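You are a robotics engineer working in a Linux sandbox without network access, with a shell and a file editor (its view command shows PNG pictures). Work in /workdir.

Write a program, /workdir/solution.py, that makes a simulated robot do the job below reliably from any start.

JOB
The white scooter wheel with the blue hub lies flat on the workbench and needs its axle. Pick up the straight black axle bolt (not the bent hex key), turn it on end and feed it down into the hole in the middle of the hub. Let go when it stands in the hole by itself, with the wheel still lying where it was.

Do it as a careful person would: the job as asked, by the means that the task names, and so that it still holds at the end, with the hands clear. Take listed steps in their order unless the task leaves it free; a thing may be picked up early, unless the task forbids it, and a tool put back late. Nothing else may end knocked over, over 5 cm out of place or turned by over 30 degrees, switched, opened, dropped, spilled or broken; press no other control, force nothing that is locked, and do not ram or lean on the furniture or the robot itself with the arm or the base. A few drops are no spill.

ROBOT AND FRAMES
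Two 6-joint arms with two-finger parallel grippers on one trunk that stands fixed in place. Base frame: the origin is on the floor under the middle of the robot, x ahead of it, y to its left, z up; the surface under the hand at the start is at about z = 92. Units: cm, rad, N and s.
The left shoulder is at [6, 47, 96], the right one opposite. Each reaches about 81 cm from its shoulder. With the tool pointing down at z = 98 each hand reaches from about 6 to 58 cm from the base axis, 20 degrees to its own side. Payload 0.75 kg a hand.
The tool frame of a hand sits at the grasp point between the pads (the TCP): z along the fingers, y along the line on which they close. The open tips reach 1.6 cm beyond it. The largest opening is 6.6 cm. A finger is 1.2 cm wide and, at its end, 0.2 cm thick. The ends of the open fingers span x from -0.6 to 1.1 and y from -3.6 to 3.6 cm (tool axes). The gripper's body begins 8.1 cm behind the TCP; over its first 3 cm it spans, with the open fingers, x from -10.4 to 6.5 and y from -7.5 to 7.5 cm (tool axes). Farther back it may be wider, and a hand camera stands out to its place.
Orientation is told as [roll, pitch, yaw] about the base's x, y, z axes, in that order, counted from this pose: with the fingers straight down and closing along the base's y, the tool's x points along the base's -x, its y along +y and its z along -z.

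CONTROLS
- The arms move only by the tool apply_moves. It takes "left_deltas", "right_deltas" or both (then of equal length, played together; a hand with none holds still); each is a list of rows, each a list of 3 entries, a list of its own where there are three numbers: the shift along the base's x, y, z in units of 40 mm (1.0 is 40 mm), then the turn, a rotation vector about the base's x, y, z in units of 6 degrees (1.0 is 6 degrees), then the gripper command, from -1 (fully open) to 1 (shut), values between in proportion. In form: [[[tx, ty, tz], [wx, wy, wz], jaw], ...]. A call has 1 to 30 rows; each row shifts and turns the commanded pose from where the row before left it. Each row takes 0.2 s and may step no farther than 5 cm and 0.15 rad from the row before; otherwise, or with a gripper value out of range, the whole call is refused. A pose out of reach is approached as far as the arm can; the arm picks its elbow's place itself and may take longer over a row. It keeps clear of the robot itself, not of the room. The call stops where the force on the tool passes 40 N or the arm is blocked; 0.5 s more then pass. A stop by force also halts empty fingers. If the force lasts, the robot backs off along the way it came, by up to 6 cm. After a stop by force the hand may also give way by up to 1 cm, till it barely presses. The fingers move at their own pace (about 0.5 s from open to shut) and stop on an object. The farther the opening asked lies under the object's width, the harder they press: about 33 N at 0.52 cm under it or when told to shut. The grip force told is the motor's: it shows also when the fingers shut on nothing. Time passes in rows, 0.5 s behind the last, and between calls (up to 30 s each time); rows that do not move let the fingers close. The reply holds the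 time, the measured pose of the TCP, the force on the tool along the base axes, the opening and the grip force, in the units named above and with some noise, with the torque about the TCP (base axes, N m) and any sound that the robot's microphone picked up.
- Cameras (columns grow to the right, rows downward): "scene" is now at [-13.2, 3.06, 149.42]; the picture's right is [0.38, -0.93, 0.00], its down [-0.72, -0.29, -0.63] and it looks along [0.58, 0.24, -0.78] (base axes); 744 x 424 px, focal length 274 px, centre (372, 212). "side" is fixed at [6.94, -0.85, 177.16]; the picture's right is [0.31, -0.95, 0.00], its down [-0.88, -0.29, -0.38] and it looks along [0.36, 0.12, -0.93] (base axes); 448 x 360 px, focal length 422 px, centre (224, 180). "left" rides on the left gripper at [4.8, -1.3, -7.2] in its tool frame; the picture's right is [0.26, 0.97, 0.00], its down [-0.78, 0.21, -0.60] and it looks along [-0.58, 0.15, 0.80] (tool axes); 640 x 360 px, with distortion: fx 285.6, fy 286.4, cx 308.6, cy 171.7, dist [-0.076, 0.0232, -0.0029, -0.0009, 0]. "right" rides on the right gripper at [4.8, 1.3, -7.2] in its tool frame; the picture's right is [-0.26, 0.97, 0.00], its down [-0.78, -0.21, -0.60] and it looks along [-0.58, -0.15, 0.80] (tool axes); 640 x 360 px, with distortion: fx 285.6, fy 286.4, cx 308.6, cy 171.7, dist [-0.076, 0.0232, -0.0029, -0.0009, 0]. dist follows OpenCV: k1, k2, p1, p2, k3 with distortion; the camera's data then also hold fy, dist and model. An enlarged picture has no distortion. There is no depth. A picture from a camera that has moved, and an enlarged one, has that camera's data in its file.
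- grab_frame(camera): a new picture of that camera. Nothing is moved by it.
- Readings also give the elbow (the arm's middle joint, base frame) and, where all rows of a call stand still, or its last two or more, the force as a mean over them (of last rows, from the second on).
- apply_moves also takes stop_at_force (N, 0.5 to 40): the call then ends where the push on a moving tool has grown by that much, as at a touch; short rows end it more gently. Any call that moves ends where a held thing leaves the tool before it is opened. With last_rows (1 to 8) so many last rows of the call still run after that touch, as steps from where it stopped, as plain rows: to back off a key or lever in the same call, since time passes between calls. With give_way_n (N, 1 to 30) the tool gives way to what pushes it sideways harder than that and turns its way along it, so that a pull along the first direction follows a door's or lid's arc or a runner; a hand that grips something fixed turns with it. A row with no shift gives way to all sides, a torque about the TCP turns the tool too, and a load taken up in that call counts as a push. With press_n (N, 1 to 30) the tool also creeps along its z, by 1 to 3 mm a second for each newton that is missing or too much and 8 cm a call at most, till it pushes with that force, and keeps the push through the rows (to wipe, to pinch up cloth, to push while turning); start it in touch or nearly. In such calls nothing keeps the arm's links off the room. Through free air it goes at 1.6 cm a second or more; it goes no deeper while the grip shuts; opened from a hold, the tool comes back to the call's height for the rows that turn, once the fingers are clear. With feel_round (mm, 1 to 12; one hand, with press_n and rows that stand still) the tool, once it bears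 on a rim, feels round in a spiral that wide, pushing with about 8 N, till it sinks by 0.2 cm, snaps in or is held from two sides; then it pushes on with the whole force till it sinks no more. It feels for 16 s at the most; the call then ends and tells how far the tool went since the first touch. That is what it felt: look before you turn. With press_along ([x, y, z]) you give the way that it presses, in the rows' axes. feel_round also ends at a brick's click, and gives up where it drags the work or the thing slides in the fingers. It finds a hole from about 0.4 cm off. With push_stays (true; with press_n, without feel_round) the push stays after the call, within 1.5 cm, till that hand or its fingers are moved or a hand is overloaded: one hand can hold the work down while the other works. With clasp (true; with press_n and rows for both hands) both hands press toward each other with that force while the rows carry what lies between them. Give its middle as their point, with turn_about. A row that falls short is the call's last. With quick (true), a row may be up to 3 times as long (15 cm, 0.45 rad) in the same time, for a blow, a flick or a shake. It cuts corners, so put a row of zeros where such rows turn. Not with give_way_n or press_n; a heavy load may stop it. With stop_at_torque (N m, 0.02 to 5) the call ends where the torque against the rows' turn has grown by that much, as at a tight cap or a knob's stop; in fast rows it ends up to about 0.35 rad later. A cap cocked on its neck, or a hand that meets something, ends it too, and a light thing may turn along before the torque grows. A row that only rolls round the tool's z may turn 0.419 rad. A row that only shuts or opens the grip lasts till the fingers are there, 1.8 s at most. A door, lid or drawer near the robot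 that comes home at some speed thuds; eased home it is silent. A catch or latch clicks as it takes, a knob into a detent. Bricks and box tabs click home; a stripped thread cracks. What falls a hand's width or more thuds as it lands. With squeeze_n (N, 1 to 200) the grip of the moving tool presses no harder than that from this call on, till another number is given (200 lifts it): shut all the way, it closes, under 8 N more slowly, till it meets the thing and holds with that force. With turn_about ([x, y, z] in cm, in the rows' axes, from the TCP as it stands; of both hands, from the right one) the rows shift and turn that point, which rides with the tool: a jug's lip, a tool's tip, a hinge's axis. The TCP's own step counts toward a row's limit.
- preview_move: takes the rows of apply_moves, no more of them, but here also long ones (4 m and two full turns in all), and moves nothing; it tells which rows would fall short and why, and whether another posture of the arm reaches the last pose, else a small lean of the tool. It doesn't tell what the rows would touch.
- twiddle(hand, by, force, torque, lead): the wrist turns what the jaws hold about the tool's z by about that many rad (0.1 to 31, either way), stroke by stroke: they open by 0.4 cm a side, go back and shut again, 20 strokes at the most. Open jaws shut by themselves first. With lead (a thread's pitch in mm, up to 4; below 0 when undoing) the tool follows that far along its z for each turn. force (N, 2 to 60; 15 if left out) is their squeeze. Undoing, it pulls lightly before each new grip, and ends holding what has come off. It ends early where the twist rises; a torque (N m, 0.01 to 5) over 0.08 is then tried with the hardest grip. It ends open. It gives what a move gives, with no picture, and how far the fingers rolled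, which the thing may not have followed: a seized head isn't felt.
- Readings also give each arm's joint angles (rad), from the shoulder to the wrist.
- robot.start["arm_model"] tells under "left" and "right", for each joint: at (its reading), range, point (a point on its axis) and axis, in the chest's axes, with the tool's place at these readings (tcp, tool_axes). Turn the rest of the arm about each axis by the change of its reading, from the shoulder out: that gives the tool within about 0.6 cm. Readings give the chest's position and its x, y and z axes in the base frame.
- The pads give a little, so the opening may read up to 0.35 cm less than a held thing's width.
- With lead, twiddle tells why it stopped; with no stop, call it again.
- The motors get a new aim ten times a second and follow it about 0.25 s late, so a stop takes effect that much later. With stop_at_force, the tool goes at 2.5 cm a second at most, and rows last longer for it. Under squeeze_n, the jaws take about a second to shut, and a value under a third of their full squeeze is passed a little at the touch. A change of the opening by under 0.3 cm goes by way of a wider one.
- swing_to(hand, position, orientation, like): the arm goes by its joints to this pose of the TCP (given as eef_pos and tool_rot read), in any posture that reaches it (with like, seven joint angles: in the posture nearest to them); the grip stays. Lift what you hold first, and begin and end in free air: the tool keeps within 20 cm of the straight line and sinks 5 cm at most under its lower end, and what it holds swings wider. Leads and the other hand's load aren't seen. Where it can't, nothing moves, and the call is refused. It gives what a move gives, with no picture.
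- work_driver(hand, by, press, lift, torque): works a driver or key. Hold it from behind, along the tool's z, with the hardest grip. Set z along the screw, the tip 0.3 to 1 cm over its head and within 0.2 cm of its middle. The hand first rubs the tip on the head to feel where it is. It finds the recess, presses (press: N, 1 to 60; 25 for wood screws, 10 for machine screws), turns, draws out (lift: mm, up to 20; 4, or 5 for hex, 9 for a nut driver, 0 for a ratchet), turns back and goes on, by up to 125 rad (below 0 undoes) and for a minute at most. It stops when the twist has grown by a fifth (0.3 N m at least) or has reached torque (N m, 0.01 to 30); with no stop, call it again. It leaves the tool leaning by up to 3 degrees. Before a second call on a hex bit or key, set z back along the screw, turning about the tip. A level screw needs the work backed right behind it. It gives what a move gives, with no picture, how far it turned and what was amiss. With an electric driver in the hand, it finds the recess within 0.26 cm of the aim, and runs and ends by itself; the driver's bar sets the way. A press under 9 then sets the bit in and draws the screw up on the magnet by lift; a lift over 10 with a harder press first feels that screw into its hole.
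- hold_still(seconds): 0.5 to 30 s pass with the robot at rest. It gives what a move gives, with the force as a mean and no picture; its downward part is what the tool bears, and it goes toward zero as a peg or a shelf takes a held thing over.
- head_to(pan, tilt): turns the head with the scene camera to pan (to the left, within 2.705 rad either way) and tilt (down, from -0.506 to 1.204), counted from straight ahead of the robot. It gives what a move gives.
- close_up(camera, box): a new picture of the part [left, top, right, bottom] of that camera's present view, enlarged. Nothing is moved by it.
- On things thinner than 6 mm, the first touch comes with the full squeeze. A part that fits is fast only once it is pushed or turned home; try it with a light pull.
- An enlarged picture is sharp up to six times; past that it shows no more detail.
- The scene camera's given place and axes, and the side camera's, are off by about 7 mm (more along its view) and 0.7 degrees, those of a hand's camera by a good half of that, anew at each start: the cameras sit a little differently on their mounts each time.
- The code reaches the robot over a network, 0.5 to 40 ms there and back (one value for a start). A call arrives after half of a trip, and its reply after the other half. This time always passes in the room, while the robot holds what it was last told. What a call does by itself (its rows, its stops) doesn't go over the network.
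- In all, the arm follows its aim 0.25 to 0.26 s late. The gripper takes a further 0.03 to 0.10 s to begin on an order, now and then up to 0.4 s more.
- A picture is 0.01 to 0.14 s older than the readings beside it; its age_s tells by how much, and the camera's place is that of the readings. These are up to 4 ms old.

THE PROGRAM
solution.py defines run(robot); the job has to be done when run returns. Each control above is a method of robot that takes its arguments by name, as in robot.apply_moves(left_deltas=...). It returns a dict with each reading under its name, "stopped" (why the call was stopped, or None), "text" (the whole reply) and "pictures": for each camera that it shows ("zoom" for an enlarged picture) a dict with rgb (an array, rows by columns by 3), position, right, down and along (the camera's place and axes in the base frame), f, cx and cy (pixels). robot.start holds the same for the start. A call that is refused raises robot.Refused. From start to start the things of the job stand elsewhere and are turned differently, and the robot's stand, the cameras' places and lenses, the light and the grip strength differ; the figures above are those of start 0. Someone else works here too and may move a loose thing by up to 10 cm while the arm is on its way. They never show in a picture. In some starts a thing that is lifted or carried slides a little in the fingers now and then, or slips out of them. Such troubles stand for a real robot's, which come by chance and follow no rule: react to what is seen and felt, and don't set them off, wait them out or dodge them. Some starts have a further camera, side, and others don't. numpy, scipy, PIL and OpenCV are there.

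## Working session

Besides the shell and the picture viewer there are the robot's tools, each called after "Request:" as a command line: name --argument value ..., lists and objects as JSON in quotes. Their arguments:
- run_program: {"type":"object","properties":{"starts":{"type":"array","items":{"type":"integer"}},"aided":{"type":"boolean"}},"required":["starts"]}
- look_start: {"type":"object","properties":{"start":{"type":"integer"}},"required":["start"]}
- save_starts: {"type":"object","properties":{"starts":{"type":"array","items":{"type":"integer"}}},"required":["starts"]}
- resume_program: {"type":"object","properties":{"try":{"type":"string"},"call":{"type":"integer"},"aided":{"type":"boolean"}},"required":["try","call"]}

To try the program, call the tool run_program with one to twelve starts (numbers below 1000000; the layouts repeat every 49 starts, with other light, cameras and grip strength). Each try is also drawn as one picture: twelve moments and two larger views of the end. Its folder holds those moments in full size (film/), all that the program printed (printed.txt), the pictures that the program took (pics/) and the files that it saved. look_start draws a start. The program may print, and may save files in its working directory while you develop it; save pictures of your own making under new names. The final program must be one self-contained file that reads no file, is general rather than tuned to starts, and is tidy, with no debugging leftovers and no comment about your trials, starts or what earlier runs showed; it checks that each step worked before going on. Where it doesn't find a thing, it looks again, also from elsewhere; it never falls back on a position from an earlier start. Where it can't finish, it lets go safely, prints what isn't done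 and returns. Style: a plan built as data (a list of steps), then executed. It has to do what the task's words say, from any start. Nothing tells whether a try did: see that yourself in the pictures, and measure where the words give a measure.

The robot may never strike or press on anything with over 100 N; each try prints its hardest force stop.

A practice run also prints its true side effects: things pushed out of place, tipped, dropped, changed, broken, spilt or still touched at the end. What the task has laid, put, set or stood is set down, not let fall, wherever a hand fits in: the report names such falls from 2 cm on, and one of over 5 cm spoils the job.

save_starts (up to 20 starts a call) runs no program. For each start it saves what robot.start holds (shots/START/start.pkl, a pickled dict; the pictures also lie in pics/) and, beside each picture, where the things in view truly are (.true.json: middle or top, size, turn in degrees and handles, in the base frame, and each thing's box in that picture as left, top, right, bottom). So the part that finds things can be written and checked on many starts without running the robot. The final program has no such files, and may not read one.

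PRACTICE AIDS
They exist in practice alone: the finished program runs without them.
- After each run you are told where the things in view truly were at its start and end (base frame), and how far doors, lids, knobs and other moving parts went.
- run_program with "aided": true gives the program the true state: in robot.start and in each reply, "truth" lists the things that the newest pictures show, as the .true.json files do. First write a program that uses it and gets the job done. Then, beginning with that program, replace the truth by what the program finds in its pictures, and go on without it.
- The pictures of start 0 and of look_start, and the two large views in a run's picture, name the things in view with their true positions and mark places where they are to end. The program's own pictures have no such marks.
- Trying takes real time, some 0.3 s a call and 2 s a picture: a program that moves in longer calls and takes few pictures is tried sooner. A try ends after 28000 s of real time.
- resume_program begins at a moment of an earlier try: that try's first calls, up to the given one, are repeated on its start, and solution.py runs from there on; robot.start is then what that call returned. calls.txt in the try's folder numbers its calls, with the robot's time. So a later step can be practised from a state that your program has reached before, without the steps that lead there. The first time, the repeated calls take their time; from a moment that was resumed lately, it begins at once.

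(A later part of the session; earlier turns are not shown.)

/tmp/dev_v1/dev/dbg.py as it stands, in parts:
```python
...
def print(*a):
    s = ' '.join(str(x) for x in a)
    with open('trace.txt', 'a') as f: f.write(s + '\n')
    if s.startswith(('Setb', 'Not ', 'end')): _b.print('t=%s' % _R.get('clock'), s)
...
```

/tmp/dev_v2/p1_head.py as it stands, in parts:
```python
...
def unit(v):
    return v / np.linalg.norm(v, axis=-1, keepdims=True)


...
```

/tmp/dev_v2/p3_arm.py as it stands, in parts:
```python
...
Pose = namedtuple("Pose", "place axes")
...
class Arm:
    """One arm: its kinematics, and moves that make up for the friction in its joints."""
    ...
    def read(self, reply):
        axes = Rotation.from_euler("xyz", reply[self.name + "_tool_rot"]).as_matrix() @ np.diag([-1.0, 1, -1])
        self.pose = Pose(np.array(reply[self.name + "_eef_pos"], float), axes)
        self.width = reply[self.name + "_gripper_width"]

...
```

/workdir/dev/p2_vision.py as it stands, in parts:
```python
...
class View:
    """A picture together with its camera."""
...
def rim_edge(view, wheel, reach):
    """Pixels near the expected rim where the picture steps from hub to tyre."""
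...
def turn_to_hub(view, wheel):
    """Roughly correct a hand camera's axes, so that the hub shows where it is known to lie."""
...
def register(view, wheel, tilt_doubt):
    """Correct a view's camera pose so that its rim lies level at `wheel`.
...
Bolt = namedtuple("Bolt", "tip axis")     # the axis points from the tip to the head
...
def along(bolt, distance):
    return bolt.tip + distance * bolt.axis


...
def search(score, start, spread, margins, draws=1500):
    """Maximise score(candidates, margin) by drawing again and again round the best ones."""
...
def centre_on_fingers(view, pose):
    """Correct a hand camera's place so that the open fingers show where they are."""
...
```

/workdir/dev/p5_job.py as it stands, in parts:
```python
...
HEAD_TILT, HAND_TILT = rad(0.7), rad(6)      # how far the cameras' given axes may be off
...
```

```bash
cd /workdir && for s in 242 232; do echo "=== $s"; awk '/TIP toward/{p=1} p' runs/036_start$s/trace.txt | grep -E "TIP|draw_out|Setback|let_go|line_up|turn_on_end|fit_bolt|     go |!!" | awk '/draw_out/{p=1} /Setback|turn_on_end/{print; p=0; next} /TIP/{print} p' | cut -c1-300; done
```

```text
=== 242
TIP toward 88.0
Setback: the bolt leans in the hole.
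[129 t=167.2] draw_out left [[-0.26 -0.62  0.74]
     go left P([ 49.36   4.64 103.85] [ 45.2  45.4 -29.6]) miss [-0.14 -0.11 -0.32] [ 0.3 -0.1 -0.1] calls 2 w 6.57
     go left P([49.36  4.64 99.85] [ 45.2  45.4 -29.6]) miss [ 0.1  -0.07  0.87] [-0.4 -0.3  0.5] calls 1 w 6.57
    133 fit_bolt B(mid [53.97  5.35 94.98] tip [54.3   3.43 92.19] az -80.3 lean 34.9) -> B(mid [55.42  3.7  95.22] tip [55.7   1.75 92.45] az -81.7 lean 35.4) [0.69] | true (([54.8, 3.2, 95.0], -78.0, 120), [55.0, 2.0, 93.2])
     go left P([51.93  3.39 99.18] [ 45.2  45.4 -29.6]) miss [-0.1   0.07 -0.8 ] [ 0.2  0.3 -0.1] calls 1 w 6.57
    135 fit_bolt B(mid [55.42  3.7  95.22] tip [55.7   1.75 92.45] az -81.7 lean 35.4) -> B(mid [55.    3.55 95.46] tip [55.01  1.42 92.81] az -89.7 lean 38.8) [0.74] | true (([54.8, 3.2, 95.0], -78.0, 120), [55.0, 2.0, 93.2])
     go left P([54.21  4.27 97.34] [ 45.2  45.4 -29.6]) miss [ 0.06 -0.09 -0.05] [ 0.1 -0.1 -0.3] calls 2 w 2.78
     go left P([ 54.27   6.69 100.36] [ 44.7  45.4 -29.4]) miss [ 0.27 -0.31 -0.23] [ 0.5 -0.2  0.1] calls 1 w 0.55
[140 t=183.0] turn_on_end left -1.38
TIP toward -66.0
Setback: the bolt leans in the hole.
[202 t=264.3] draw_out left [[-0.56  0.67  0.5 ]
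     go left P([ 51.94   4.73 105.22] [-42.5  56.4   9.1]) miss [ 0.04 -0.22 -0.62] [ 0.6  0.3 -0.3] calls 2 w 6.57
     go left P([ 51.94   4.73 101.22] [-42.5  56.4   9.1]) miss [-0.18  0.01  0.01] [ 0.   0.1 -0.4] calls 1 w 6.57
    206 fit_bolt B(mid [54.54  3.68 95.08] tip [53.58  5.18 92.18] az 122.5 lean 31.6) -> B(mid [54.89  2.19 95.31] tip [53.81  3.89 92.57] az 122.4 lean 36.2) [0.71] | true (([55.5, 1.4, 95.1], 121.0, 113), [54.9, 2.4, 93.2])
     go left P([ 53.11   2.7  100.27] [-42.5  56.4   9.1]) miss [0.17 0.19 0.5 ] [-0.3 -0.5  0.3] calls 1 w 6.57
    208 fit_bolt B(mid [54.89  2.19 95.31] tip [53.81  3.89 92.57] az 122.4 lean 36.2) -> B(mid [54.82  2.2  95.48] tip [53.65  3.93 92.8 ] az 124.0 lean 38.0) [0.74] | true (([55.5, 1.4, 95.1], 121.0, 113), [54.9, 2.4, 93.2])
     go left P([54.83  1.7  97.57] [-42.5  56.4   9.1]) miss [-0.02  0.06 -0.01] [ 0.4 -0.1  0.1] calls 2 w 2.8
Setback: the bolt is not between the fingers.
[244 t=331.0] draw_out right [[-0.74 -0.08  0.67]
     go right P([ 51.38   1.07 104.06] [ 5.4 45.7 26. ]) miss [-0.12  0.12 -0.44] [-0.2  0.   0. ] calls 2 w 6.59
     go right P([ 51.38   1.07 100.06] [ 5.4 45.7 26. ]) miss [0.08 0.09 0.53] [ 0.1 -0.2  0.1] calls 1 w 6.59
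    248 fit_bolt B(mid [54.86  3.88 95.01] tip [53.59  5.17 92.13] az 134.6 lean 32.2) -> B(mid [54.22  0.85 95.55] tip [52.81  2.12 92.72] az 138.0 lean 33.8) [0.73] | true (([55.8, 1.6, 95.0], 134.0, 118), [54.9, 2.4, 93.2])
     go right P([51.81 -1.41 99.67] [ 5.4 45.7 26. ]) miss [ 0.05  0.09 -0.36] [-0.2  0.2  0.1] calls 1 w 6.59
    250 fit_bolt B(mid [54.22  0.85 95.55] tip [52.81  2.12 92.72] az 138.0 lean 33.8) -> B(mid [55.02  0.43 95.29] tip [53.37  1.67 92.58] az 143.2 lean 37.2) [0.7] | true (([55.8, 1.6, 95.0], 134.0, 118), [54.9, 2.4, 93.2])
     go right P([55.07 -0.53 97.22] [ 5.4 45.7 26. ]) miss [0.04 0.09 0.09] [0.3 0.  0.2] calls 2 w 2.77
Setback: the bolt is not between the fingers.
[285 t=395.9] draw_out right [[-0.74 -0.09  0.67]
     go right P([ 51.34   1.06 104.05] [ 5.5 45.2 25.9]) miss [-0.05  0.13 -0.42] [-0.1  0.2  0.1] calls 2 w 6.61
     go right P([ 51.34   1.06 100.05] [ 5.5 45.2 25.9]) miss [0.06 0.06 0.47] [0.3 0.1 0.2] calls 1 w 6.61
    289 fit_bolt B(mid [54.87  3.86 95.02] tip [53.62  5.15 92.14] az 134.1 lean 31.9) -> B(mid [54.28  0.85 95.56] tip [52.9   2.11 92.71] az 137.7 lean 33.2) [0.74] | true (([55.8, 1.6, 95.0], 134.0, 118), [54.9, 2.4, 93.2])
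     go right P([51.83 -1.39 99.67] [ 5.5 45.2 25.9]) miss [ 0.07  0.07 -0.48] [-0.4 -0.3 -0.4] calls 1 w 6.61
    291 fit_bolt B(mid [54.28  0.85 95.56] tip [52.9   2.11 92.71] az 137.7 lean 33.2) -> B(mid [55.    0.43 95.31] tip [53.43  1.67 92.56] az 141.8 lean 36.1) [0.69] | true (([55.8, 1.6, 95.0], 134.0, 118), [54.9, 2.4, 93.2])
     go right P([55.01 -0.52 97.23] [ 5.5 45.2 25.9]) miss [-0.03  0.01  0.03] [-0.2  0.2  0.4] calls 2 w 2.79
Setback: the bolt is not between the fingers.
[326 t=455.0] draw_out right [[-0.74 -0.08  0.66]
     go right P([ 51.38   1.08 104.06] [ 5.4 45.8 26. ]) miss [ 0.04  0.19 -0.07] [ 0.1 -0.3 -0.2] calls 2 w 6.62
     go right P([ 51.38   1.08 100.06] [ 5.4 45.8 26. ]) miss [-0.02 -0.04  0.15] [-0.1 -0.4 -0.1] calls 1 w 6.62
    330 fit_bolt B(mid [54.86  3.88 95.  ] tip [53.58  5.17 92.13] az 134.8 lean 32.2) -> B(mid [54.65  0.79 95.36] tip [53.32  2.04 92.5 ] az 136.7 lean 32.7) [0.72] | true (([55.8, 1.6, 95.0], 134.0, 118), [54.9, 2.4, 93.2])
     go right P([52.2  -1.45 99.47] [ 5.4 45.8 26. ]) miss [ 0.07  0.1  -0.24] [-0.2  0.5  0.1] calls 1 w 6.62
    332 fit_bolt B(mid [54.65  0.79 95.36] tip [53.32  2.04 92.5 ] az 136.7 lean 32.7) -> B(mid [55.28  0.36 95.09] tip [53.65  1.59 92.37] az 142.9 lean 36.9) [0.68] | true (([55.8, 1.6, 95.0], 134.0, 118), [54.9, 2.4, 93.2])
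     go right P([55.32 -0.59 97.02] [ 5.4 45.8 26. ]) miss [ 0.03 -0.01  0.01] [-0.1  0.1 -0.1] calls 2 w 2.79
Setback: the bolt is not between the fingers.
[369 t=517.5] draw_out left [[-0.71  0.67  0.22]
     go left P([ 54.52   7.59 104.82] [-45.1  55.2 -18.7]) miss [-0.02 -0.32 -0.67] [ 0.4  0.6 -0.4] calls 2 w 6.59
     go left P([ 54.52   7.59 100.82] [-45.1  55.2 -18.7]) miss [-0.11  0.14 -0.06] [ 0.  -0.2 -0.2] calls 1 w 6.59
    373 fit_bolt B(mid [55.07  4.24 94.99] tip [53.22  4.74 92.17] az 164.8 lean 34.2) -> B(mid [55.5   2.55 94.7 ] tip [53.59  3.25 91.98] az 159.9 lean 36.7) [0.68] | true (([56.0, 2.1, 95.0], 162.0, 101), [54.9, 2.4, 93.2])
     go left P([55.35  4.93 99.42] [-45.1  55.2 -18.7]) miss [-0.    0.19  0.46] [-0.4 -0.4  0.1] calls 1 w 6.59
    375 fit_bolt B(mid [55.5   2.55 94.7 ] tip [53.59  3.25 91.98] az 159.9 lean 36.7) -> B(mid [55.34  2.73 95.05] tip [53.32  3.57 92.45] az 157.4 lean 40.1) [0.71] | true (([56.0, 2.1, 95.0], 162.0, 101), [54.9, 2.4, 93.2])
     go left P([56.05  2.96 97.08] [-45.1  55.2 -18.7]) miss [-0.17  0.03 -0.11] [0.4 0.2 0. ] calls 1 w 2.8
Setback: the bolt is not between the fingers.
[411 t=573.0] draw_out right [[-0.8  -0.38  0.47]
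     go right P([ 52.78   0.18 104.11] [24.9 47.6 26.3]) miss [-0.04  0.14 -0.18] [-0.3 -0.   0.1] calls 2 w 6.6
     go right P([ 52.78   0.18 100.11] [24.9 47.6 26.3]) miss [-0.05  0.03  0.19] [ 0.2 -0.2  0.2] calls 1 w 6.6
    415 fit_bolt B(mid [54.92  3.98 94.96] tip [53.2   4.73 92.13] az 156.7 lean 33.6) -> B(mid [56.02  0.91 95.11] tip [54.22  1.68 92.33] az 157.1 lean 35.1) [0.68] | true (([55.9, 1.8, 95.0], 153.0, 88), [54.9, 2.4, 93.2])
     go right P([54.63 -2.03 99.28] [24.9 47.6 26.3]) miss [ 0.07  0.05 -0.15] [0.1 0.3 0.3] calls 1 w 6.6
    417 fit_bolt B(mid [56.02  0.91 95.11] tip [54.22  1.68 92.33] az 157.1 lean 35.1) -> B(mid [56.21  0.94 95.11] tip [54.34  1.66 92.36] az 159.1 lean 36.0) [0.69] | true (([55.9, 1.8, 95.0], 153.0, 88), [54.9, 2.4, 93.2])
     go right P([56.52  0.04 96.98] [24.9 47.6 26.3]) miss [-0.04  0.06  0.19] [0.2 0.2 0.4] calls 1 w 2.78
     go right P([ 58.71  -0.77 100.39] [25.2 47.6 26.1]) miss [-0.01  0.03 -0.05] [ 0.3  0.  -0.2] calls 1 w 0.64
[421 t=588.1] turn_on_end right 1.16
=== 232
TIP toward -66.0
Setback: the bolt leans in the hole.
[88 t=132.4] draw_out left [[-0.4   0.87  0.28]
     go left P([ 48.47  13.31 105.33] [-60.5  57.9   1.7]) miss [ 0.19 -0.24 -0.25] [-0.1  0.2 -0.7] calls 2 w 6.6
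     go left P([ 48.47  13.31 101.33] [-60.5  57.9   1.7]) miss [0.08 0.18 0.37] [ 0.1 -0.4 -0. ] calls 1 w 6.6
    92 fit_bolt B(mid [49.85 11.26 95.05] tip [49.04 12.87 92.17] az 116.8 lean 31.9) -> B(mid [50.32 11.52 95.07] tip [49.18 13.47 92.52] az 120.2 lean 41.5) [0.69] | true (([50.6, 10.9, 95.0], 121.0, 116), [50.0, 12.0, 93.2])
     go left P([ 49.56  12.64 100.16] [-60.5  57.9   1.7]) miss [-0.19  0.21  0.17] [-0.   0.1  0. ] calls 1 w 6.6
    94 fit_bolt B(mid [50.32 11.52 95.07] tip [49.18 13.47 92.52] az 120.2 lean 41.5) -> B(mid [49.97 12.02 95.4 ] tip [48.82 13.99 92.88] az 120.3 lean 42.1) [0.7] | true (([50.6, 10.9, 95.0], 121.0, 116), [50.0, 12.0, 93.2])
     go left P([50.22 11.55 97.54] [-60.5  57.9   1.7]) miss [-0.09 -0.11 -0.21] [ 0.1 -0.  -0.2] calls 2 w 2.77
Setback: the bolt is not between the fingers.
[130 t=199.5] draw_out left [[-0.89 -0.    0.46]
     go left P([ 48.68  12.48 105.35] [ 0.3 62.4 -0.8]) miss [-0.01 -0.2  -0.07] [ 0.3 -0.1 -0.1] calls 2 w 6.6
     go left P([ 48.68  12.48 101.35] [ 0.3 62.4 -0.8]) miss [ 0.04 -0.11 -0.25] [ 0.4 -0.  -0.4] calls 1 w 6.6
    134 fit_bolt B(mid [50.63 12.39 94.89] tip [48.61 12.34 92.15] az -178.6 lean 36.4) -> B(mid [51.26 12.4  95.04] tip [49.   12.39 92.49] az -179.8 lean 41.5) [0.67] | true (([51.3, 12.1, 95.0], -176.0, 65), [50.2, 12.0, 93.2])
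     go left P([ 50.16  12.46 100.21] [ 0.3 62.4 -0.8]) miss [-0.04  0.2   0.16] [-0.7  0.1  0.2] calls 1 w 6.6
    136 fit_bolt B(mid [51.26 12.4  95.04] tip [49.   12.39 92.49] az -179.8 lean 41.5) -> B(mid [51.21 12.4  95.17] tip [48.8  12.37 92.77] az -179.2 lean 45.1) [0.69] | true (([51.3, 12.1, 95.0], -176.0, 65), [50.2, 12.0, 93.2])
     go left P([51.86 12.43 97.25] [ 0.3 62.4 -0.8]) miss [-0.01  0.16  0.19] [ 0.3  0.1 -0.2] calls 1 w 2.8
     go left P([ 54.72  12.6  100.23] [ 0.  62.4 -0.5]) miss [-0.36 -0.11 -0.5 ] [-0.   0.6  0.2] calls 1 w 0.57
[140 t=213.4] turn_on_end left -1.24
TIP toward -38.0
Setback: the bolt leans in the hole.
[202 t=295.1] draw_out left [[-0.55  0.76  0.35]
     go left P([ 49.36  13.53 105.32] [-49.8  56.6  -0.9]) miss [ 0.11 -0.38  0.14] [-0.1 -0.3 -0.7] calls 2 w 6.58
     go left P([ 49.36  13.53 101.32] [-49.8  56.6  -0.9]) miss [-0.    0.18 -0.13] [-0.3  0.1 -0.1] calls 1 w 6.58
    206 fit_bolt B(mid [50.97 11.48 95.09] tip [49.82 12.77 92.16] az 131.7 lean 30.6) -> B(mid [50.95 12.21 95.35] tip [49.69 13.6  92.51] az 132.1 lean 33.4) [0.71] | true (([51.7, 11.3, 95.1], 134.0, 57), [50.9, 12.1, 93.2])
     go left P([ 49.92  13.55 100.36] [-49.8  56.6  -0.9]) miss [-0.15  0.13 -0.1 ] [0.1 0.1 0.2] calls 1 w 6.58
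    208 fit_bolt B(mid [50.95 12.21 95.35] tip [49.69 13.6  92.51] az 132.1 lean 33.4) -> B(mid [51.17 11.96 95.35] tip [49.83 13.45 92.6 ] az 132.0 lean 36.1) [0.71] | true (([51.7, 11.3, 95.1], 134.0, 57), [50.9, 12.1, 93.2])
     go left P([51.41 11.73 97.46] [-49.8  56.6  -0.9]) miss [ 0.02 -0.   -0.05] [0.3 0.1 0. ] calls 2 w 2.77
Setback: the bolt is not between the fingers.
[244 t=367.8] draw_out left [[-0.55  0.76  0.34]
     go left P([ 49.6   13.24 105.33] [-49.7  57.6  -1. ]) miss [-0.17 -0.21 -0.41] [-0.2  0.3 -0.3] calls 2 w 6.59
     go left P([ 49.6   13.24 101.33] [-49.7  57.6  -1. ]) miss [-0.04  0.04  0.49] [-0.2 -0.4 -0.5] calls 1 w 6.59
    248 fit_bolt B(mid [51.12 11.27 95.05] tip [49.93 12.6  92.16] az 131.8 lean 31.7) -> B(mid [51.18 11.89 95.32] tip [49.88 13.39 92.55] az 131.2 lean 35.7) [0.71] | true (([51.8, 11.0, 95.1], 133.0, 57), [51.1, 11.9, 93.2])
     go left P([ 50.23  13.13 100.37] [-49.7  57.6  -1. ]) miss [-0.08 -0.03  0.05] [-0.2 -0.1  0.2] calls 1 w 6.59
    250 fit_bolt B(mid [51.18 11.89 95.32] tip [49.88 13.39 92.55] az 131.2 lean 35.7) -> B(mid [51.22 11.85 95.48] tip [49.85 13.41 92.79] az 131.3 lean 37.6) [0.73] | true (([51.8, 11.0, 95.1], 133.0, 57), [51.1, 11.9, 93.2])
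     go left P([51.49 11.58 97.6 ] [-49.7  57.6  -1. ]) miss [ 0.1  -0.02 -0.07] [ 0.1  0.1 -0.1] calls 3 w 2.79
Setback: the bolt is not between the fingers.
[287 t=434.7] draw_out left [[-0.54  0.77  0.35]
     go left P([ 49.52  13.18 105.32] [-49.9  56.9  -0.2]) miss [-0.1  -0.28 -0.16] [ 0.3 -0.  -0.4] calls 2 w 6.6
     go left P([ 49.52  13.18 101.32] [-49.9  56.9  -0.2]) miss [-0.11  0.05  0.44] [-0.4 -0.3 -0.1] calls 1 w 6.6
    291 fit_bolt B(mid [51.16 11.2  95.08] tip [50.02 12.53 92.16] az 130.4 lean 30.9) -> B(mid [51.78 11.31 94.92] tip [50.59 12.74 92.07] az 130.0 lean 33.1) [0.71] | true (([51.9, 11.0, 95.1], 132.0, 57), [51.1, 11.8, 93.2])
     go left P([50.71 12.61 99.94] [-49.9  56.9  -0.2]) miss [-0.22  0.08 -0.02] [0.1 0.  0.2] calls 1 w 6.6
    293 fit_bolt B(mid [51.78 11.31 94.92] tip [50.59 12.74 92.07] az 130.0 lean 33.1) -> B(mid [51.58 11.5  95.27] tip [50.18 13.11 92.62] az 130.8 lean 38.8) [0.73] | true (([51.9, 11.0, 95.1], 132.0, 57), [51.1, 11.8, 93.2])
     go left P([51.86 11.19 97.39] [-49.9  56.9  -0.2]) miss [ 0.08  0.1  -0.06] [0.1 0.2 0.1] calls 1 w 2.81
     go left P([ 53.67   9.29 100.46] [-50.1  56.7  -0.2]) miss [ 0.02  0.42 -0.15] [0.6 0.4 0.1] calls 1 w 0.58
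[297 t=447.9] turn_on_end left -1.25
```

```bash
cd /workdir && for s in 240 237; do echo "=== $s"; awk '/TIP toward/{p=1} p' runs/036_start$s/trace.txt | grep -E "TIP|draw_out|Setback|let_go|line_up|turn_on_end|check_standing|fit_bolt|     go |!!" | awk '/draw_out|check_standing/{p=1} /Setback|turn_on_end/{print; p=0; next} /TIP/{print} p' | cut -c1-300; done
```

```text
=== 240
TIP toward -177.0
[54 t=67.8] check_standing right
    56 fit_bolt B(mid [50.48 21.96 95.4 ] tip [50.48 21.96 92.  ] az -180.0 lean 0.0) -> B(mid [49.25 21.85 95.03] tip [50.97 22.35 92.14] az 16.3 lean 31.7) [0.4  0.67] | true (([48.8, 21.9, 95.1], 18.0, 92), [50.0, 22.0, 93.2])
    56 fit_bolt B(mid [51.46 21.96 95.15] tip [49.87 21.96 92.15] az -180.0 lean 28.0) -> B(mid [49.83 21.9  92.95] tip [50.54 21.88 89.62] az -1.4 lean 12.0) [0.46 0.4 ] | true (([48.8, 21.9, 95.1], 18.0, 92), [50.0, 22.0, 93.2])
    56 fit_bolt B(mid [50.97 22.81 95.15] tip [50.17 21.43 92.15] az -120.0 lean 28.0) -> B(mid [50.94 21.73 92.33] tip [48.33 20.76 90.38] az -159.6 lean 55.1) [0.44 0.42] | true (([48.8, 21.9, 95.1], 18.0, 92), [50.0, 22.0, 93.2])
    56 fit_bolt B(mid [49.99 22.81 95.15] tip [50.78 21.43 92.15] az -60.0 lean 28.0) -> B(mid [49.26 21.78 95.05] tip [50.99 22.18 92.15] az 13.2 lean 31.5) [0.41 0.66] | true (([48.8, 21.9, 95.1], 18.0, 92), [50.0, 22.0, 93.2])
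    56 fit_bolt B(mid [49.49 21.96 95.15] tip [51.09 21.96 92.15] az -0.0 lean 28.0) -> B(mid [49.26 21.85 95.03] tip [50.97 22.35 92.14] az 16.3 lean 31.7) [0.4  0.67] | true (([48.8, 21.9, 95.1], 18.0, 92), [50.0, 22.0, 93.2])
    56 fit_bolt B(mid [49.99 21.1  95.15] tip [50.78 22.49 92.15] az 60.0 lean 28.0) -> B(mid [49.25 21.83 95.03] tip [50.97 22.33 92.14] az 16.1 lean 31.7) [0.41 0.67] | true (([48.8, 21.9, 95.1], 18.0, 92), [50.0, 22.0, 93.2])
    56 fit_bolt B(mid [50.97 21.1  95.15] tip [50.17 22.49 92.15] az 120.0 lean 28.0) -> B(mid [50.48 21.47 93.61] tip [51.29 23.99 91.47] az 72.1 lean 51.0) [0.37 0.41] | true (([48.8, 21.9, 95.1], 18.0, 92), [50.0, 22.0, 93.2])
Setback: the bolt is not in the hole.
[94 t=173.1] check_standing right
    96 fit_bolt B(mid [50.01 21.46 95.4 ] tip [50.01 21.46 92.  ] az -180.0 lean 0.0) -> B(mid [48.8  21.35 95.  ] tip [50.53 21.86 92.11] az 16.3 lean 31.9) [0.42 0.67] | true (([48.8, 21.9, 95.1], 18.0, 92), [50.0, 22.0, 93.2])
    96 fit_bolt B(mid [50.99 21.46 95.15] tip [49.4  21.46 92.15] az -180.0 lean 28.0) -> B(mid [50.68 20.65 92.62] tip [48.31 21.47 90.32] az 160.8 lean 47.4) [0.35 0.45] | true (([48.8, 21.9, 95.1], 18.0, 92), [50.0, 22.0, 93.2])
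    96 fit_bolt B(mid [50.5  22.31 95.15] tip [49.7  20.93 92.15] az -120.0 lean 28.0) -> B(mid [50.14 21.22 92.28] tip [49.52 18.55 90.27] az -102.9 lean 53.8) [0.37 0.43] | true (([48.8, 21.9, 95.1], 18.0, 92), [50.0, 22.0, 93.2])
    96 fit_bolt B(mid [49.52 22.31 95.15] tip [50.31 20.93 92.15] az -60.0 lean 28.0) -> B(mid [48.8  21.35 95.  ] tip [50.53 21.84 92.11] az 16.0 lean 31.9) [0.42 0.67] | true (([48.8, 21.9, 95.1], 18.0, 92), [50.0, 22.0, 93.2])
    96 fit_bolt B(mid [49.02 21.46 95.15] tip [50.62 21.46 92.15] az -0.0 lean 28.0) -> B(mid [48.8  21.34 95.01] tip [50.53 21.84 92.12] az 16.0 lean 31.9) [0.42 0.67] | true (([48.8, 21.9, 95.1], 18.0, 92), [50.0, 22.0, 93.2])
    96 fit_bolt B(mid [49.52 20.61 95.15] tip [50.31 21.99 92.15] az 60.0 lean 28.0) -> B(mid [48.8  21.35 94.99] tip [50.53 21.85 92.11] az 16.2 lean 31.8) [0.42 0.67] | true (([48.8, 21.9, 95.1], 18.0, 92), [50.0, 22.0, 93.2])
    96 fit_bolt B(mid [50.5  20.61 95.15] tip [49.7  21.99 92.15] az 120.0 lean 28.0) -> B(mid [49.18 20.55 94.6 ] tip [49.54 23.57 93.07] az 83.2 lean 63.3) [0.27 0.65] | true (([48.8, 21.9, 95.1], 18.0, 92), [50.0, 22.0, 93.2])
Setback: the bolt is not in the hole.
[125 t=220.2] draw_out left [[ 0.75  0.57 -0.33]
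     go left P([ 50.44  24.17 104.5 ] [-143.8   55.9   14.1]) miss [ 0.14 -0.02 -0.21] [-0.   0.3 -0.2] calls 2 w 6.58
     go left P([ 50.44  24.17 100.5 ] [-143.8   55.9   14.1]) miss [-0.03  0.16  0.03] [ 0.2 -0.1 -0.2] calls 1 w 6.58
    129 fit_bolt B(mid [49.17 21.37 94.49] tip [50.96 21.79 91.63] az 13.2 lean 32.8) -> B(mid [48.61 21.77 95.89] tip [50.63 22.28 93.2 ] az 14.4 lean 37.7) [0.74] | true (([48.8, 21.9, 95.1], 18.0, 92), [50.0, 22.0, 93.2])
     go left P([ 49.24  23.78 100.74] [-143.8   55.9   14.1]) miss [0.01 0.06 0.03] [-0.1 -0.3 -0.1] calls 1 w 6.58
    131 fit_bolt B(mid [48.61 21.77 95.89] tip [50.63 22.28 93.2 ] az 14.4 lean 37.7) -> B(mid [49.16 22.29 96.18] tip [51.3  22.99 93.63] az 18.2 lean 41.4) [0.75] | true (([48.8, 21.9, 95.1], 18.0, 92), [50.0, 22.0, 93.2])
     go left P([48.5  22.48 98.26] [-143.8   55.9   14.1]) miss [-0.05 -0.05  0.04] [-0.1  0.   0.1] calls 1 w 2.79
     go left P([ 45.94  21.6  101.35] [-143.7   55.9   14.2]) miss [-0.1   0.03 -0.04] [ 0.1 -0.1  0. ] calls 1 w 0.58
[135 t=236.2] turn_on_end left -1.11
TIP toward -132.0
[168 t=270.6] check_standing right
    170 fit_bolt B(mid [50.01 21.46 95.4 ] tip [50.01 21.46 92.  ] az -180.0 lean 0.0) -> B(mid [49.31 20.65 94.71] tip [50.69 21.82 91.83] az 40.1 lean 32.2) [0.54 0.6 ] | true (([48.8, 21.2, 95.1], 45.0, 99), [49.6, 22.1, 93.2])
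Setback: the bolt leans in the hole.
[198 t=317.4] draw_out left [[ 0.62  0.74 -0.27]
     go left P([ 49.94  22.84 105.22] [-132.    59.5    6.6]) miss [ 0.11 -0.15 -0.47] [ 0.1  0.5 -0.3] calls 2 w 6.58
     go left P([ 49.94  22.84 101.22] [-132.    59.5    6.6]) miss [-0.04  0.06  0.24] [-0.  -0.3 -0.1] calls 1 w 6.58
    202 fit_bolt B(mid [48.95 20.65 94.91] tip [50.44 21.83 92.09] az 38.2 lean 34.0) -> B(mid [48.74 21.09 95.56] tip [50.23 22.23 92.72] az 37.5 lean 33.3) [0.75] | true (([48.8, 21.2, 95.1], 45.0, 99), [49.6, 22.1, 93.2])
     go left P([ 49.34  22.63 100.58] [-132.    59.5    6.6]) miss [0.13 0.09 0.13] [ 0.3 -0.3  0.1] calls 1 w 6.58
    204 fit_bolt B(mid [48.74 21.09 95.56] tip [50.23 22.23 92.72] az 37.5 lean 33.3) -> B(mid [49.06 21.56 95.93] tip [50.61 22.82 93.18] az 39.1 lean 36.0) [0.75] | true (([48.8, 21.2, 95.1], 45.0, 99), [49.6, 22.1, 93.2])
     go left P([48.67 21.49 97.98] [-132.    59.5    6.6]) miss [-0.   -0.05  0.05] [-0.1 -0.1 -0. ] calls 1 w 2.81
     go left P([ 46.8   19.92 101.29] [-132.1   59.3    6.9]) miss [ 0.14  0.08 -0.32] [0.3 0.7 0.1] calls 1 w 0.63
[208 t=332.8] turn_on_end left -1.11
[239 t=364.4] check_standing right
    241 fit_bolt B(mid [49.67 21.54 95.4 ] tip [49.67 21.54 92.  ] az -180.0 lean 0.0) -> B(mid [49.49 21.52 95.34] tip [49.5  21.55 91.94] az 68.2 lean 0.5) [0.69 0.7 ] | true (([49.3, 22.0, 95.4], -121.0, 88), [49.5, 22.1, 93.2])
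     go right P([ 26. -40. 116.] [-0. 90.  0.]) miss [-0.01  0.06  1.17] [ 0.2 -2.7  0. ] calls 1 w 6.59
=== 237
TIP toward 104.0
[55 t=71.1] check_standing right
    57 fit_bolt B(mid [49.27 20.73 95.4 ] tip [49.27 20.73 92.  ] az -180.0 lean 0.0) -> B(mid [48.59 21.64 94.98] tip [49.43 19.94 92.16] az -63.8 lean 33.9) [0.71 0.71] | true (([49.3, 23.0, 95.0], -66.0, 122), [50.0, 22.0, 93.2])
Setback: the bolt leans in the hole.
[88 t=125.8] draw_out left [[ 0.1  -0.95  0.31]
     go left P([ 46.06  19.15 104.85] [ 84.8  55.7 -18.1]) miss [-0.09 -0.11  0.03] [-0.  -0.   0.4] calls 2 w 6.57
     go left P([ 46.06  19.15 100.85] [ 84.8  55.7 -18.1]) miss [-0.06  0.09 -0.1 ] [ 0.2  0.2 -0.3] calls 1 w 6.57
    92 fit_bolt B(mid [48.21 21.67 94.96] tip [48.97 19.91 92.16] az -66.6 lean 34.3) -> B(mid [48.88 23.04 95.31] tip [49.66 21.21 92.55] az -67.1 lean 35.9) [0.69] | true (([49.3, 23.0, 95.0], -66.0, 122), [50.0, 22.0, 93.2])
     go left P([ 47.17  21.38 100.03] [ 84.8  55.7 -18.1]) miss [ 0.07 -0.09 -0.11] [-0.1  0.   0.3] calls 1 w 6.57
    94 fit_bolt B(mid [48.88 23.04 95.31] tip [49.66 21.21 92.55] az -67.1 lean 35.9) -> B(mid [49.06 23.31 95.25] tip [49.77 21.26 92.63] az -70.8 lean 39.7) [0.72] | true (([49.3, 23.0, 95.0], -66.0, 122), [50.0, 22.0, 93.2])
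     go left P([48.42 23.67 97.27] [ 84.8  55.7 -18.1]) miss [-0.11 -0.03  0.09] [0.1 0.1 0. ] calls 1 w 2.74
     go left P([ 47.54  26.14 100.55] [ 84.7  55.4 -18.3]) miss [-0.04 -0.14 -0.09] [-0.3  0.  -0. ] calls 1 w 0.59
[98 t=139.5] turn_on_end left -1.12
Setback: the left arm has no way to its next pose.
[138 t=190.6] turn_on_end left -1.16
TIP toward 6.0
[178 t=232.8] check_standing right
    180 fit_bolt B(mid [49.03 20.77 95.4 ] tip [49.03 20.77 92.  ] az -180.0 lean 0.0) -> B(mid [50.16 21.05 95.02] tip [48.53 20.42 92.1 ] az -158.8 lean 30.9) [0.72 0.7 ] | true (([50.8, 22.2, 95.1], -158.0, 62), [49.7, 22.0, 93.2])
Setback: the bolt leans in the hole.
[210 t=285.8] draw_out left [[-0.79 -0.34  0.51]
     go left P([ 47.27  20.18 105.29] [20.2 57.3 -0.6]) miss [ 0.1  -0.22  0.03] [-0.2 -0.3 -0. ] calls 2 w 6.58
     go left P([ 47.27  20.18 101.29] [20.2 57.3 -0.6]) miss [-0.22  0.11 -0.18] [0.2 0.1 0.1] calls 1 w 6.58
    214 fit_bolt B(mid [49.66 20.99 95.03] tip [48.01 20.35 92.13] az -158.9 lean 31.3) -> B(mid [50.55 23.13 94.96] tip [48.88 22.44 92.08] az -157.5 lean 32.2) [0.67] | true (([50.8, 22.2, 95.1], -158.0, 62), [49.7, 22.0, 93.2])
     go left P([48.95 22.62 99.97] [20.2 57.3 -0.6]) miss [ 0.05  0.08 -0.13] [-0.1  0.2  0.3] calls 1 w 6.58
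    216 fit_bolt B(mid [50.55 23.13 94.96] tip [48.88 22.44 92.08] az -157.5 lean 32.2) -> B(mid [50.58 23.01 95.24] tip [48.54 22.15 92.66] az -157.0 lean 40.6) [0.73] | true (([50.8, 22.2, 95.1], -158.0, 62), [49.7, 22.0, 93.2])
     go left P([51.01 23.23 97.37] [20.2 57.3 -0.6]) miss [ 0.06  0.07 -0.07] [ 0.2 -0.   0.1] calls 2 w 2.82
     go left P([ 53.46  24.34 100.29] [20.2 57.3 -0.4]) miss [-0.15 -0.13 -0.02] [-0.4 -0.  -0.1] calls 1 w 0.56
[221 t=300.2] turn_on_end left -1.12
[256 t=337.9] check_standing right
    258 fit_bolt B(mid [48.56 20.73 95.4 ] tip [48.56 20.73 92.  ] az -180.0 lean 0.0) -> B(mid [48.37 20.62 95.36] tip [48.35 20.61 91.96] az -146.1 lean 0.4) [0.72 0.71] | true (([49.5, 22.0, 95.4], 173.0, 88), [49.8, 22.0, 93.2])
     go right P([ 26. -40. 116.] [-0. 90.  0.]) miss [0.09 0.17 1.11] [ 0.  -1.5  0.3] calls 1 w 6.6
```

```bash
cd /workdir && cat > dev/t35.py <<'E'
import sys, json, glob, pickle, types, re, os
import numpy as np
from PIL import Image
src=''.join(open('/workdir/dev/'+f).read() for f in ('p1_head.py','p2_vision.py','p3_arm.py','p4_plan.py','p5_job.py'))
exec(compile(src,'sol','exec'))
np.set_printoptions(suppress=True,precision=2,linewidth=200)
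st=pickle.load(open('/workdir/shots/0/start.pkl','rb')) if os.path.exists('/workdir/shots/0/start.pkl') else pickle.load(open(sorted(glob.glob('/workdir/shots/*/start.pkl'))[0],'rb'))
arms={n:Arm(types.SimpleNamespace(start=st),n) for n in ('left','right')}
def load(p):
    d=json.load(open(p[:-4]+'.json')); d['rgb']=np.array(Image.open(p).convert('RGB')); return View(d)
def pose_of(view,name):
    v0=View(st['pictures'][name]); a=arms[name]
    rel=v0.axes@a.pose.axes
    axes=Rotation.from_matrix(view.axes.T@rel).as_matrix()
    return Pose(view.position-axes@a.camera,axes)
def nums(s): return np.array([float(x) for x in s.split()])
def cases(pattern):
    for r in sorted(glob.glob(pattern)):
        L=open(r+'/trace.txt').read().split('\n')
        frames={n:[(f,json.load(open(f[:-4]+'.json'))) for f in sorted(glob.glob(r+'/pics/*_%s.png'%n))] for n in arms}
        wheel=None; used=set()
        for i,l in enumerate(L):
            m=re.search(r'register \[(.*?)\]',l)
            if m: wheel=nums(m.group(1))
            m=re.search(r'draw_out (left|right)',l)
            if not m: continue
            name=m.group(1); out=[]; bolt=None; ok=None
            for j in range(i+1,i+20):
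                g=re.search(r'go \w+ P\(\[(.*?)\].*miss \[(.*?)\]',L[j])
                if g: place=nums(g.group(1))+nums(g.group(2))
                g=re.search(r'fit_bolt B\(mid \[(.*?)\] tip \[(.*?)\].*-> B\(mid \[(.*?)\] tip \[(.*?)\]',L[j])
                if g:
                    if bolt is None: bolt=Bolt(nums(g.group(2)),unit(nums(g.group(1))-nums(g.group(2))))
                    fit=Bolt(nums(g.group(4)),unit(nums(g.group(3))-nums(g.group(4))))
                    def dist(e):
                        v=types.SimpleNamespace(position=np.array(e[1]['position']),axes=np.array([e[1][k] for k in('right','down','along')]))
                        return np.linalg.norm(pose_of(v,name).place-place)+(e[0] in used)
                    f=min(frames[name],key=dist)[0]; used.add(f); out.append((f,fit))
                if 'Setback' in L[j] or 'turn_on_end' in L[j]: ok='turn_on_end' in L[j]; break
            yield r,name,wheel,bolt,out,ok
if __name__=='__main__':
    ims=[]
    for r,name,wheel,bolt,out,ok in cases('/workdir/runs/036_*'):
        print(r[-12:],name,'hit' if ok else 'MISS')
        for f,fit in out:
            v=load(f); pose=pose_of(v,name); centre_on_fingers(v,pose)
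            p0,a0=v.position.copy(),v.axes.copy()
            turn_to_hub(v,wheel)
            seen=register(v,wheel,HAND_TILT)
            s='   old %s'%((along(fit,4.5)-along(bolt,4.5))@pose.axes)
            if seen is not None:
                P=p0+((along(bolt,4.5)-v.position)@v.axes.T)@a0
                s+=' rim %s old-rim %s n=%d'%((P-along(bolt,4.5))@pose.axes,(along(fit,4.5)-P)@pose.axes,len(rim_edge(v,wheel,.3)))
            print(s)
        ims.append(out[0][0])
    o=Image.new('RGB',(480*4,270*4))
    for k,f in enumerate(ims[:16]): o.paste(Image.open(f).resize((480,270)),(480*(k%4),270*(k//4)))
    o.save('/tmp/a.png')
E
OMP_NUM_THREADS=1 python dev/t35.py
```

```text
036_start232 left MISS
   old [-0.06  0.57  0.18] rim [0.09 0.51 0.18] old-rim [-0.15  0.07  0.  ] n=64
   old [ 0.26  0.52 -0.42] rim [0.03 0.55 0.35] old-rim [ 0.24 -0.03 -0.77] n=65
036_start232 left hit
   old [-0.66 -0.    0.25] rim [-0.78 -0.01  0.6 ] old-rim [ 0.12  0.01 -0.35] n=65
   old [-0.71 -0.01  0.17] rim [-0.52 -0.2   0.32] old-rim [-0.18  0.19 -0.15] n=61
036_start232 left MISS
   old [ 0.31  0.46 -0.49] rim [-0.17  0.54  0.43] old-rim [ 0.47 -0.08 -0.92] n=67
   old [ 0.01  0.47 -0.26] rim [-0.38  0.59  0.5 ] old-rim [ 0.39 -0.13 -0.76] n=65
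036_start232 left MISS
   old [ 0.2   0.43 -0.4 ] rim [-0.17  0.55  0.36] old-rim [ 0.37 -0.12 -0.75] n=60
   old [ 0.04  0.44 -0.47] rim [-0.42  0.6   0.48] old-rim [ 0.46 -0.16 -0.95] n=65
036_start232 left hit
   old [-0.19  0.54  0.34] rim [-0.14  0.47  0.28] old-rim [-0.05  0.07  0.06] n=61
   old [-0.2   0.52  0.  ] rim [-0.36  0.61  0.56] old-rim [ 0.16 -0.09 -0.56] n=64
036_start237 left hit
   old [-1.28 -0.6   0.69] rim [-1.57 -0.75  1.37] old-rim [ 0.29  0.15 -0.68] n=66
   old [-1.48 -0.75  1.02] rim [-0.81 -1.    0.47] old-rim [-0.67  0.25  0.54] n=55
036_start237 left hit
   old [-1.3   1.72  0.91] rim [-1.33  1.69  1.3 ] old-rim [ 0.03  0.03 -0.39] n=71
   old [-1.51  1.6   0.81] rim [-0.77  1.4   0.4 ] old-rim [-0.74  0.2   0.41] n=57
036_start240 left hit
   old [-1.06 -0.32 -1.05] rim [-0.13 -0.36 -1.03] old-rim [-0.93  0.03 -0.02] n=66
   old [-0.64 -0.32 -1.65] rim [-0.18 -0.37 -0.97] old-rim [-0.46  0.05 -0.68] n=61
036_start240 left hit
   old [-0.18 -0.38 -0.71]
   old [ 0.09 -0.41 -1.27] rim [ 0.24 -0.45 -1.09] old-rim [-0.15  0.04 -0.18] n=63
036_start242 left hit
   old [ 0.73 -2.02  0.54] rim [ 0.93 -1.98  0.67] old-rim [-0.2  -0.04 -0.14] n=42
   old [ 0.72 -1.98  0.13] rim [ 0.51 -1.75  1.37] old-rim [ 0.21 -0.23 -1.24] n=64
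036_start242 left MISS
   old [-1.3  -0.83  0.47] rim [-1.69 -0.82  1.31] old-rim [ 0.39 -0.02 -0.84] n=70
   old [-1.35 -0.86  0.33] rim [-1.11 -0.91  0.36] old-rim [-0.24  0.05 -0.03] n=58
036_start242 right MISS
   old [-0.61 -2.42 -1.88] rim [-0.58 -2.44 -1.81] old-rim [-0.02  0.02 -0.07] n=77
   old [-1.15 -3.   -1.25] rim [-1.31 -3.1  -0.76] old-rim [ 0.16  0.1  -0.49] n=68
036_start242 right MISS
   old [-0.63 -2.41 -1.82] rim [-0.7  -2.57 -1.59] old-rim [ 0.07  0.16 -0.23] n=82
   old [-1.14 -2.98 -1.26] rim [-1.36 -3.07 -0.7 ] old-rim [ 0.22  0.09 -0.56] n=64
036_start242 right MISS
   old [-0.82 -2.58 -1.53] rim [-0.59 -2.46 -1.78] old-rim [-0.23 -0.11  0.25] n=77
   old [-1.24 -3.16 -1.  ] rim [-1.47 -3.27 -0.37] old-rim [ 0.24  0.11 -0.63] n=66
036_start242 left MISS
   old [-0.96 -0.76  1.38] rim [-1.03 -0.84  1.54] old-rim [ 0.07  0.08 -0.17] n=66
   old [-0.97 -0.86  1.04] rim [-0.49 -1.02  0.7 ] old-rim [-0.48  0.16  0.34] n=53
036_start242 right hit
   old [-0.85 -2.86 -1.35] rim [-0.86 -2.98 -1.18] old-rim [ 0.02  0.12 -0.17] n=72
   old [-1.01 -2.91 -1.22] rim [-0.95 -3.01 -1.15] old-rim [-0.05  0.1  -0.08] n=63
```

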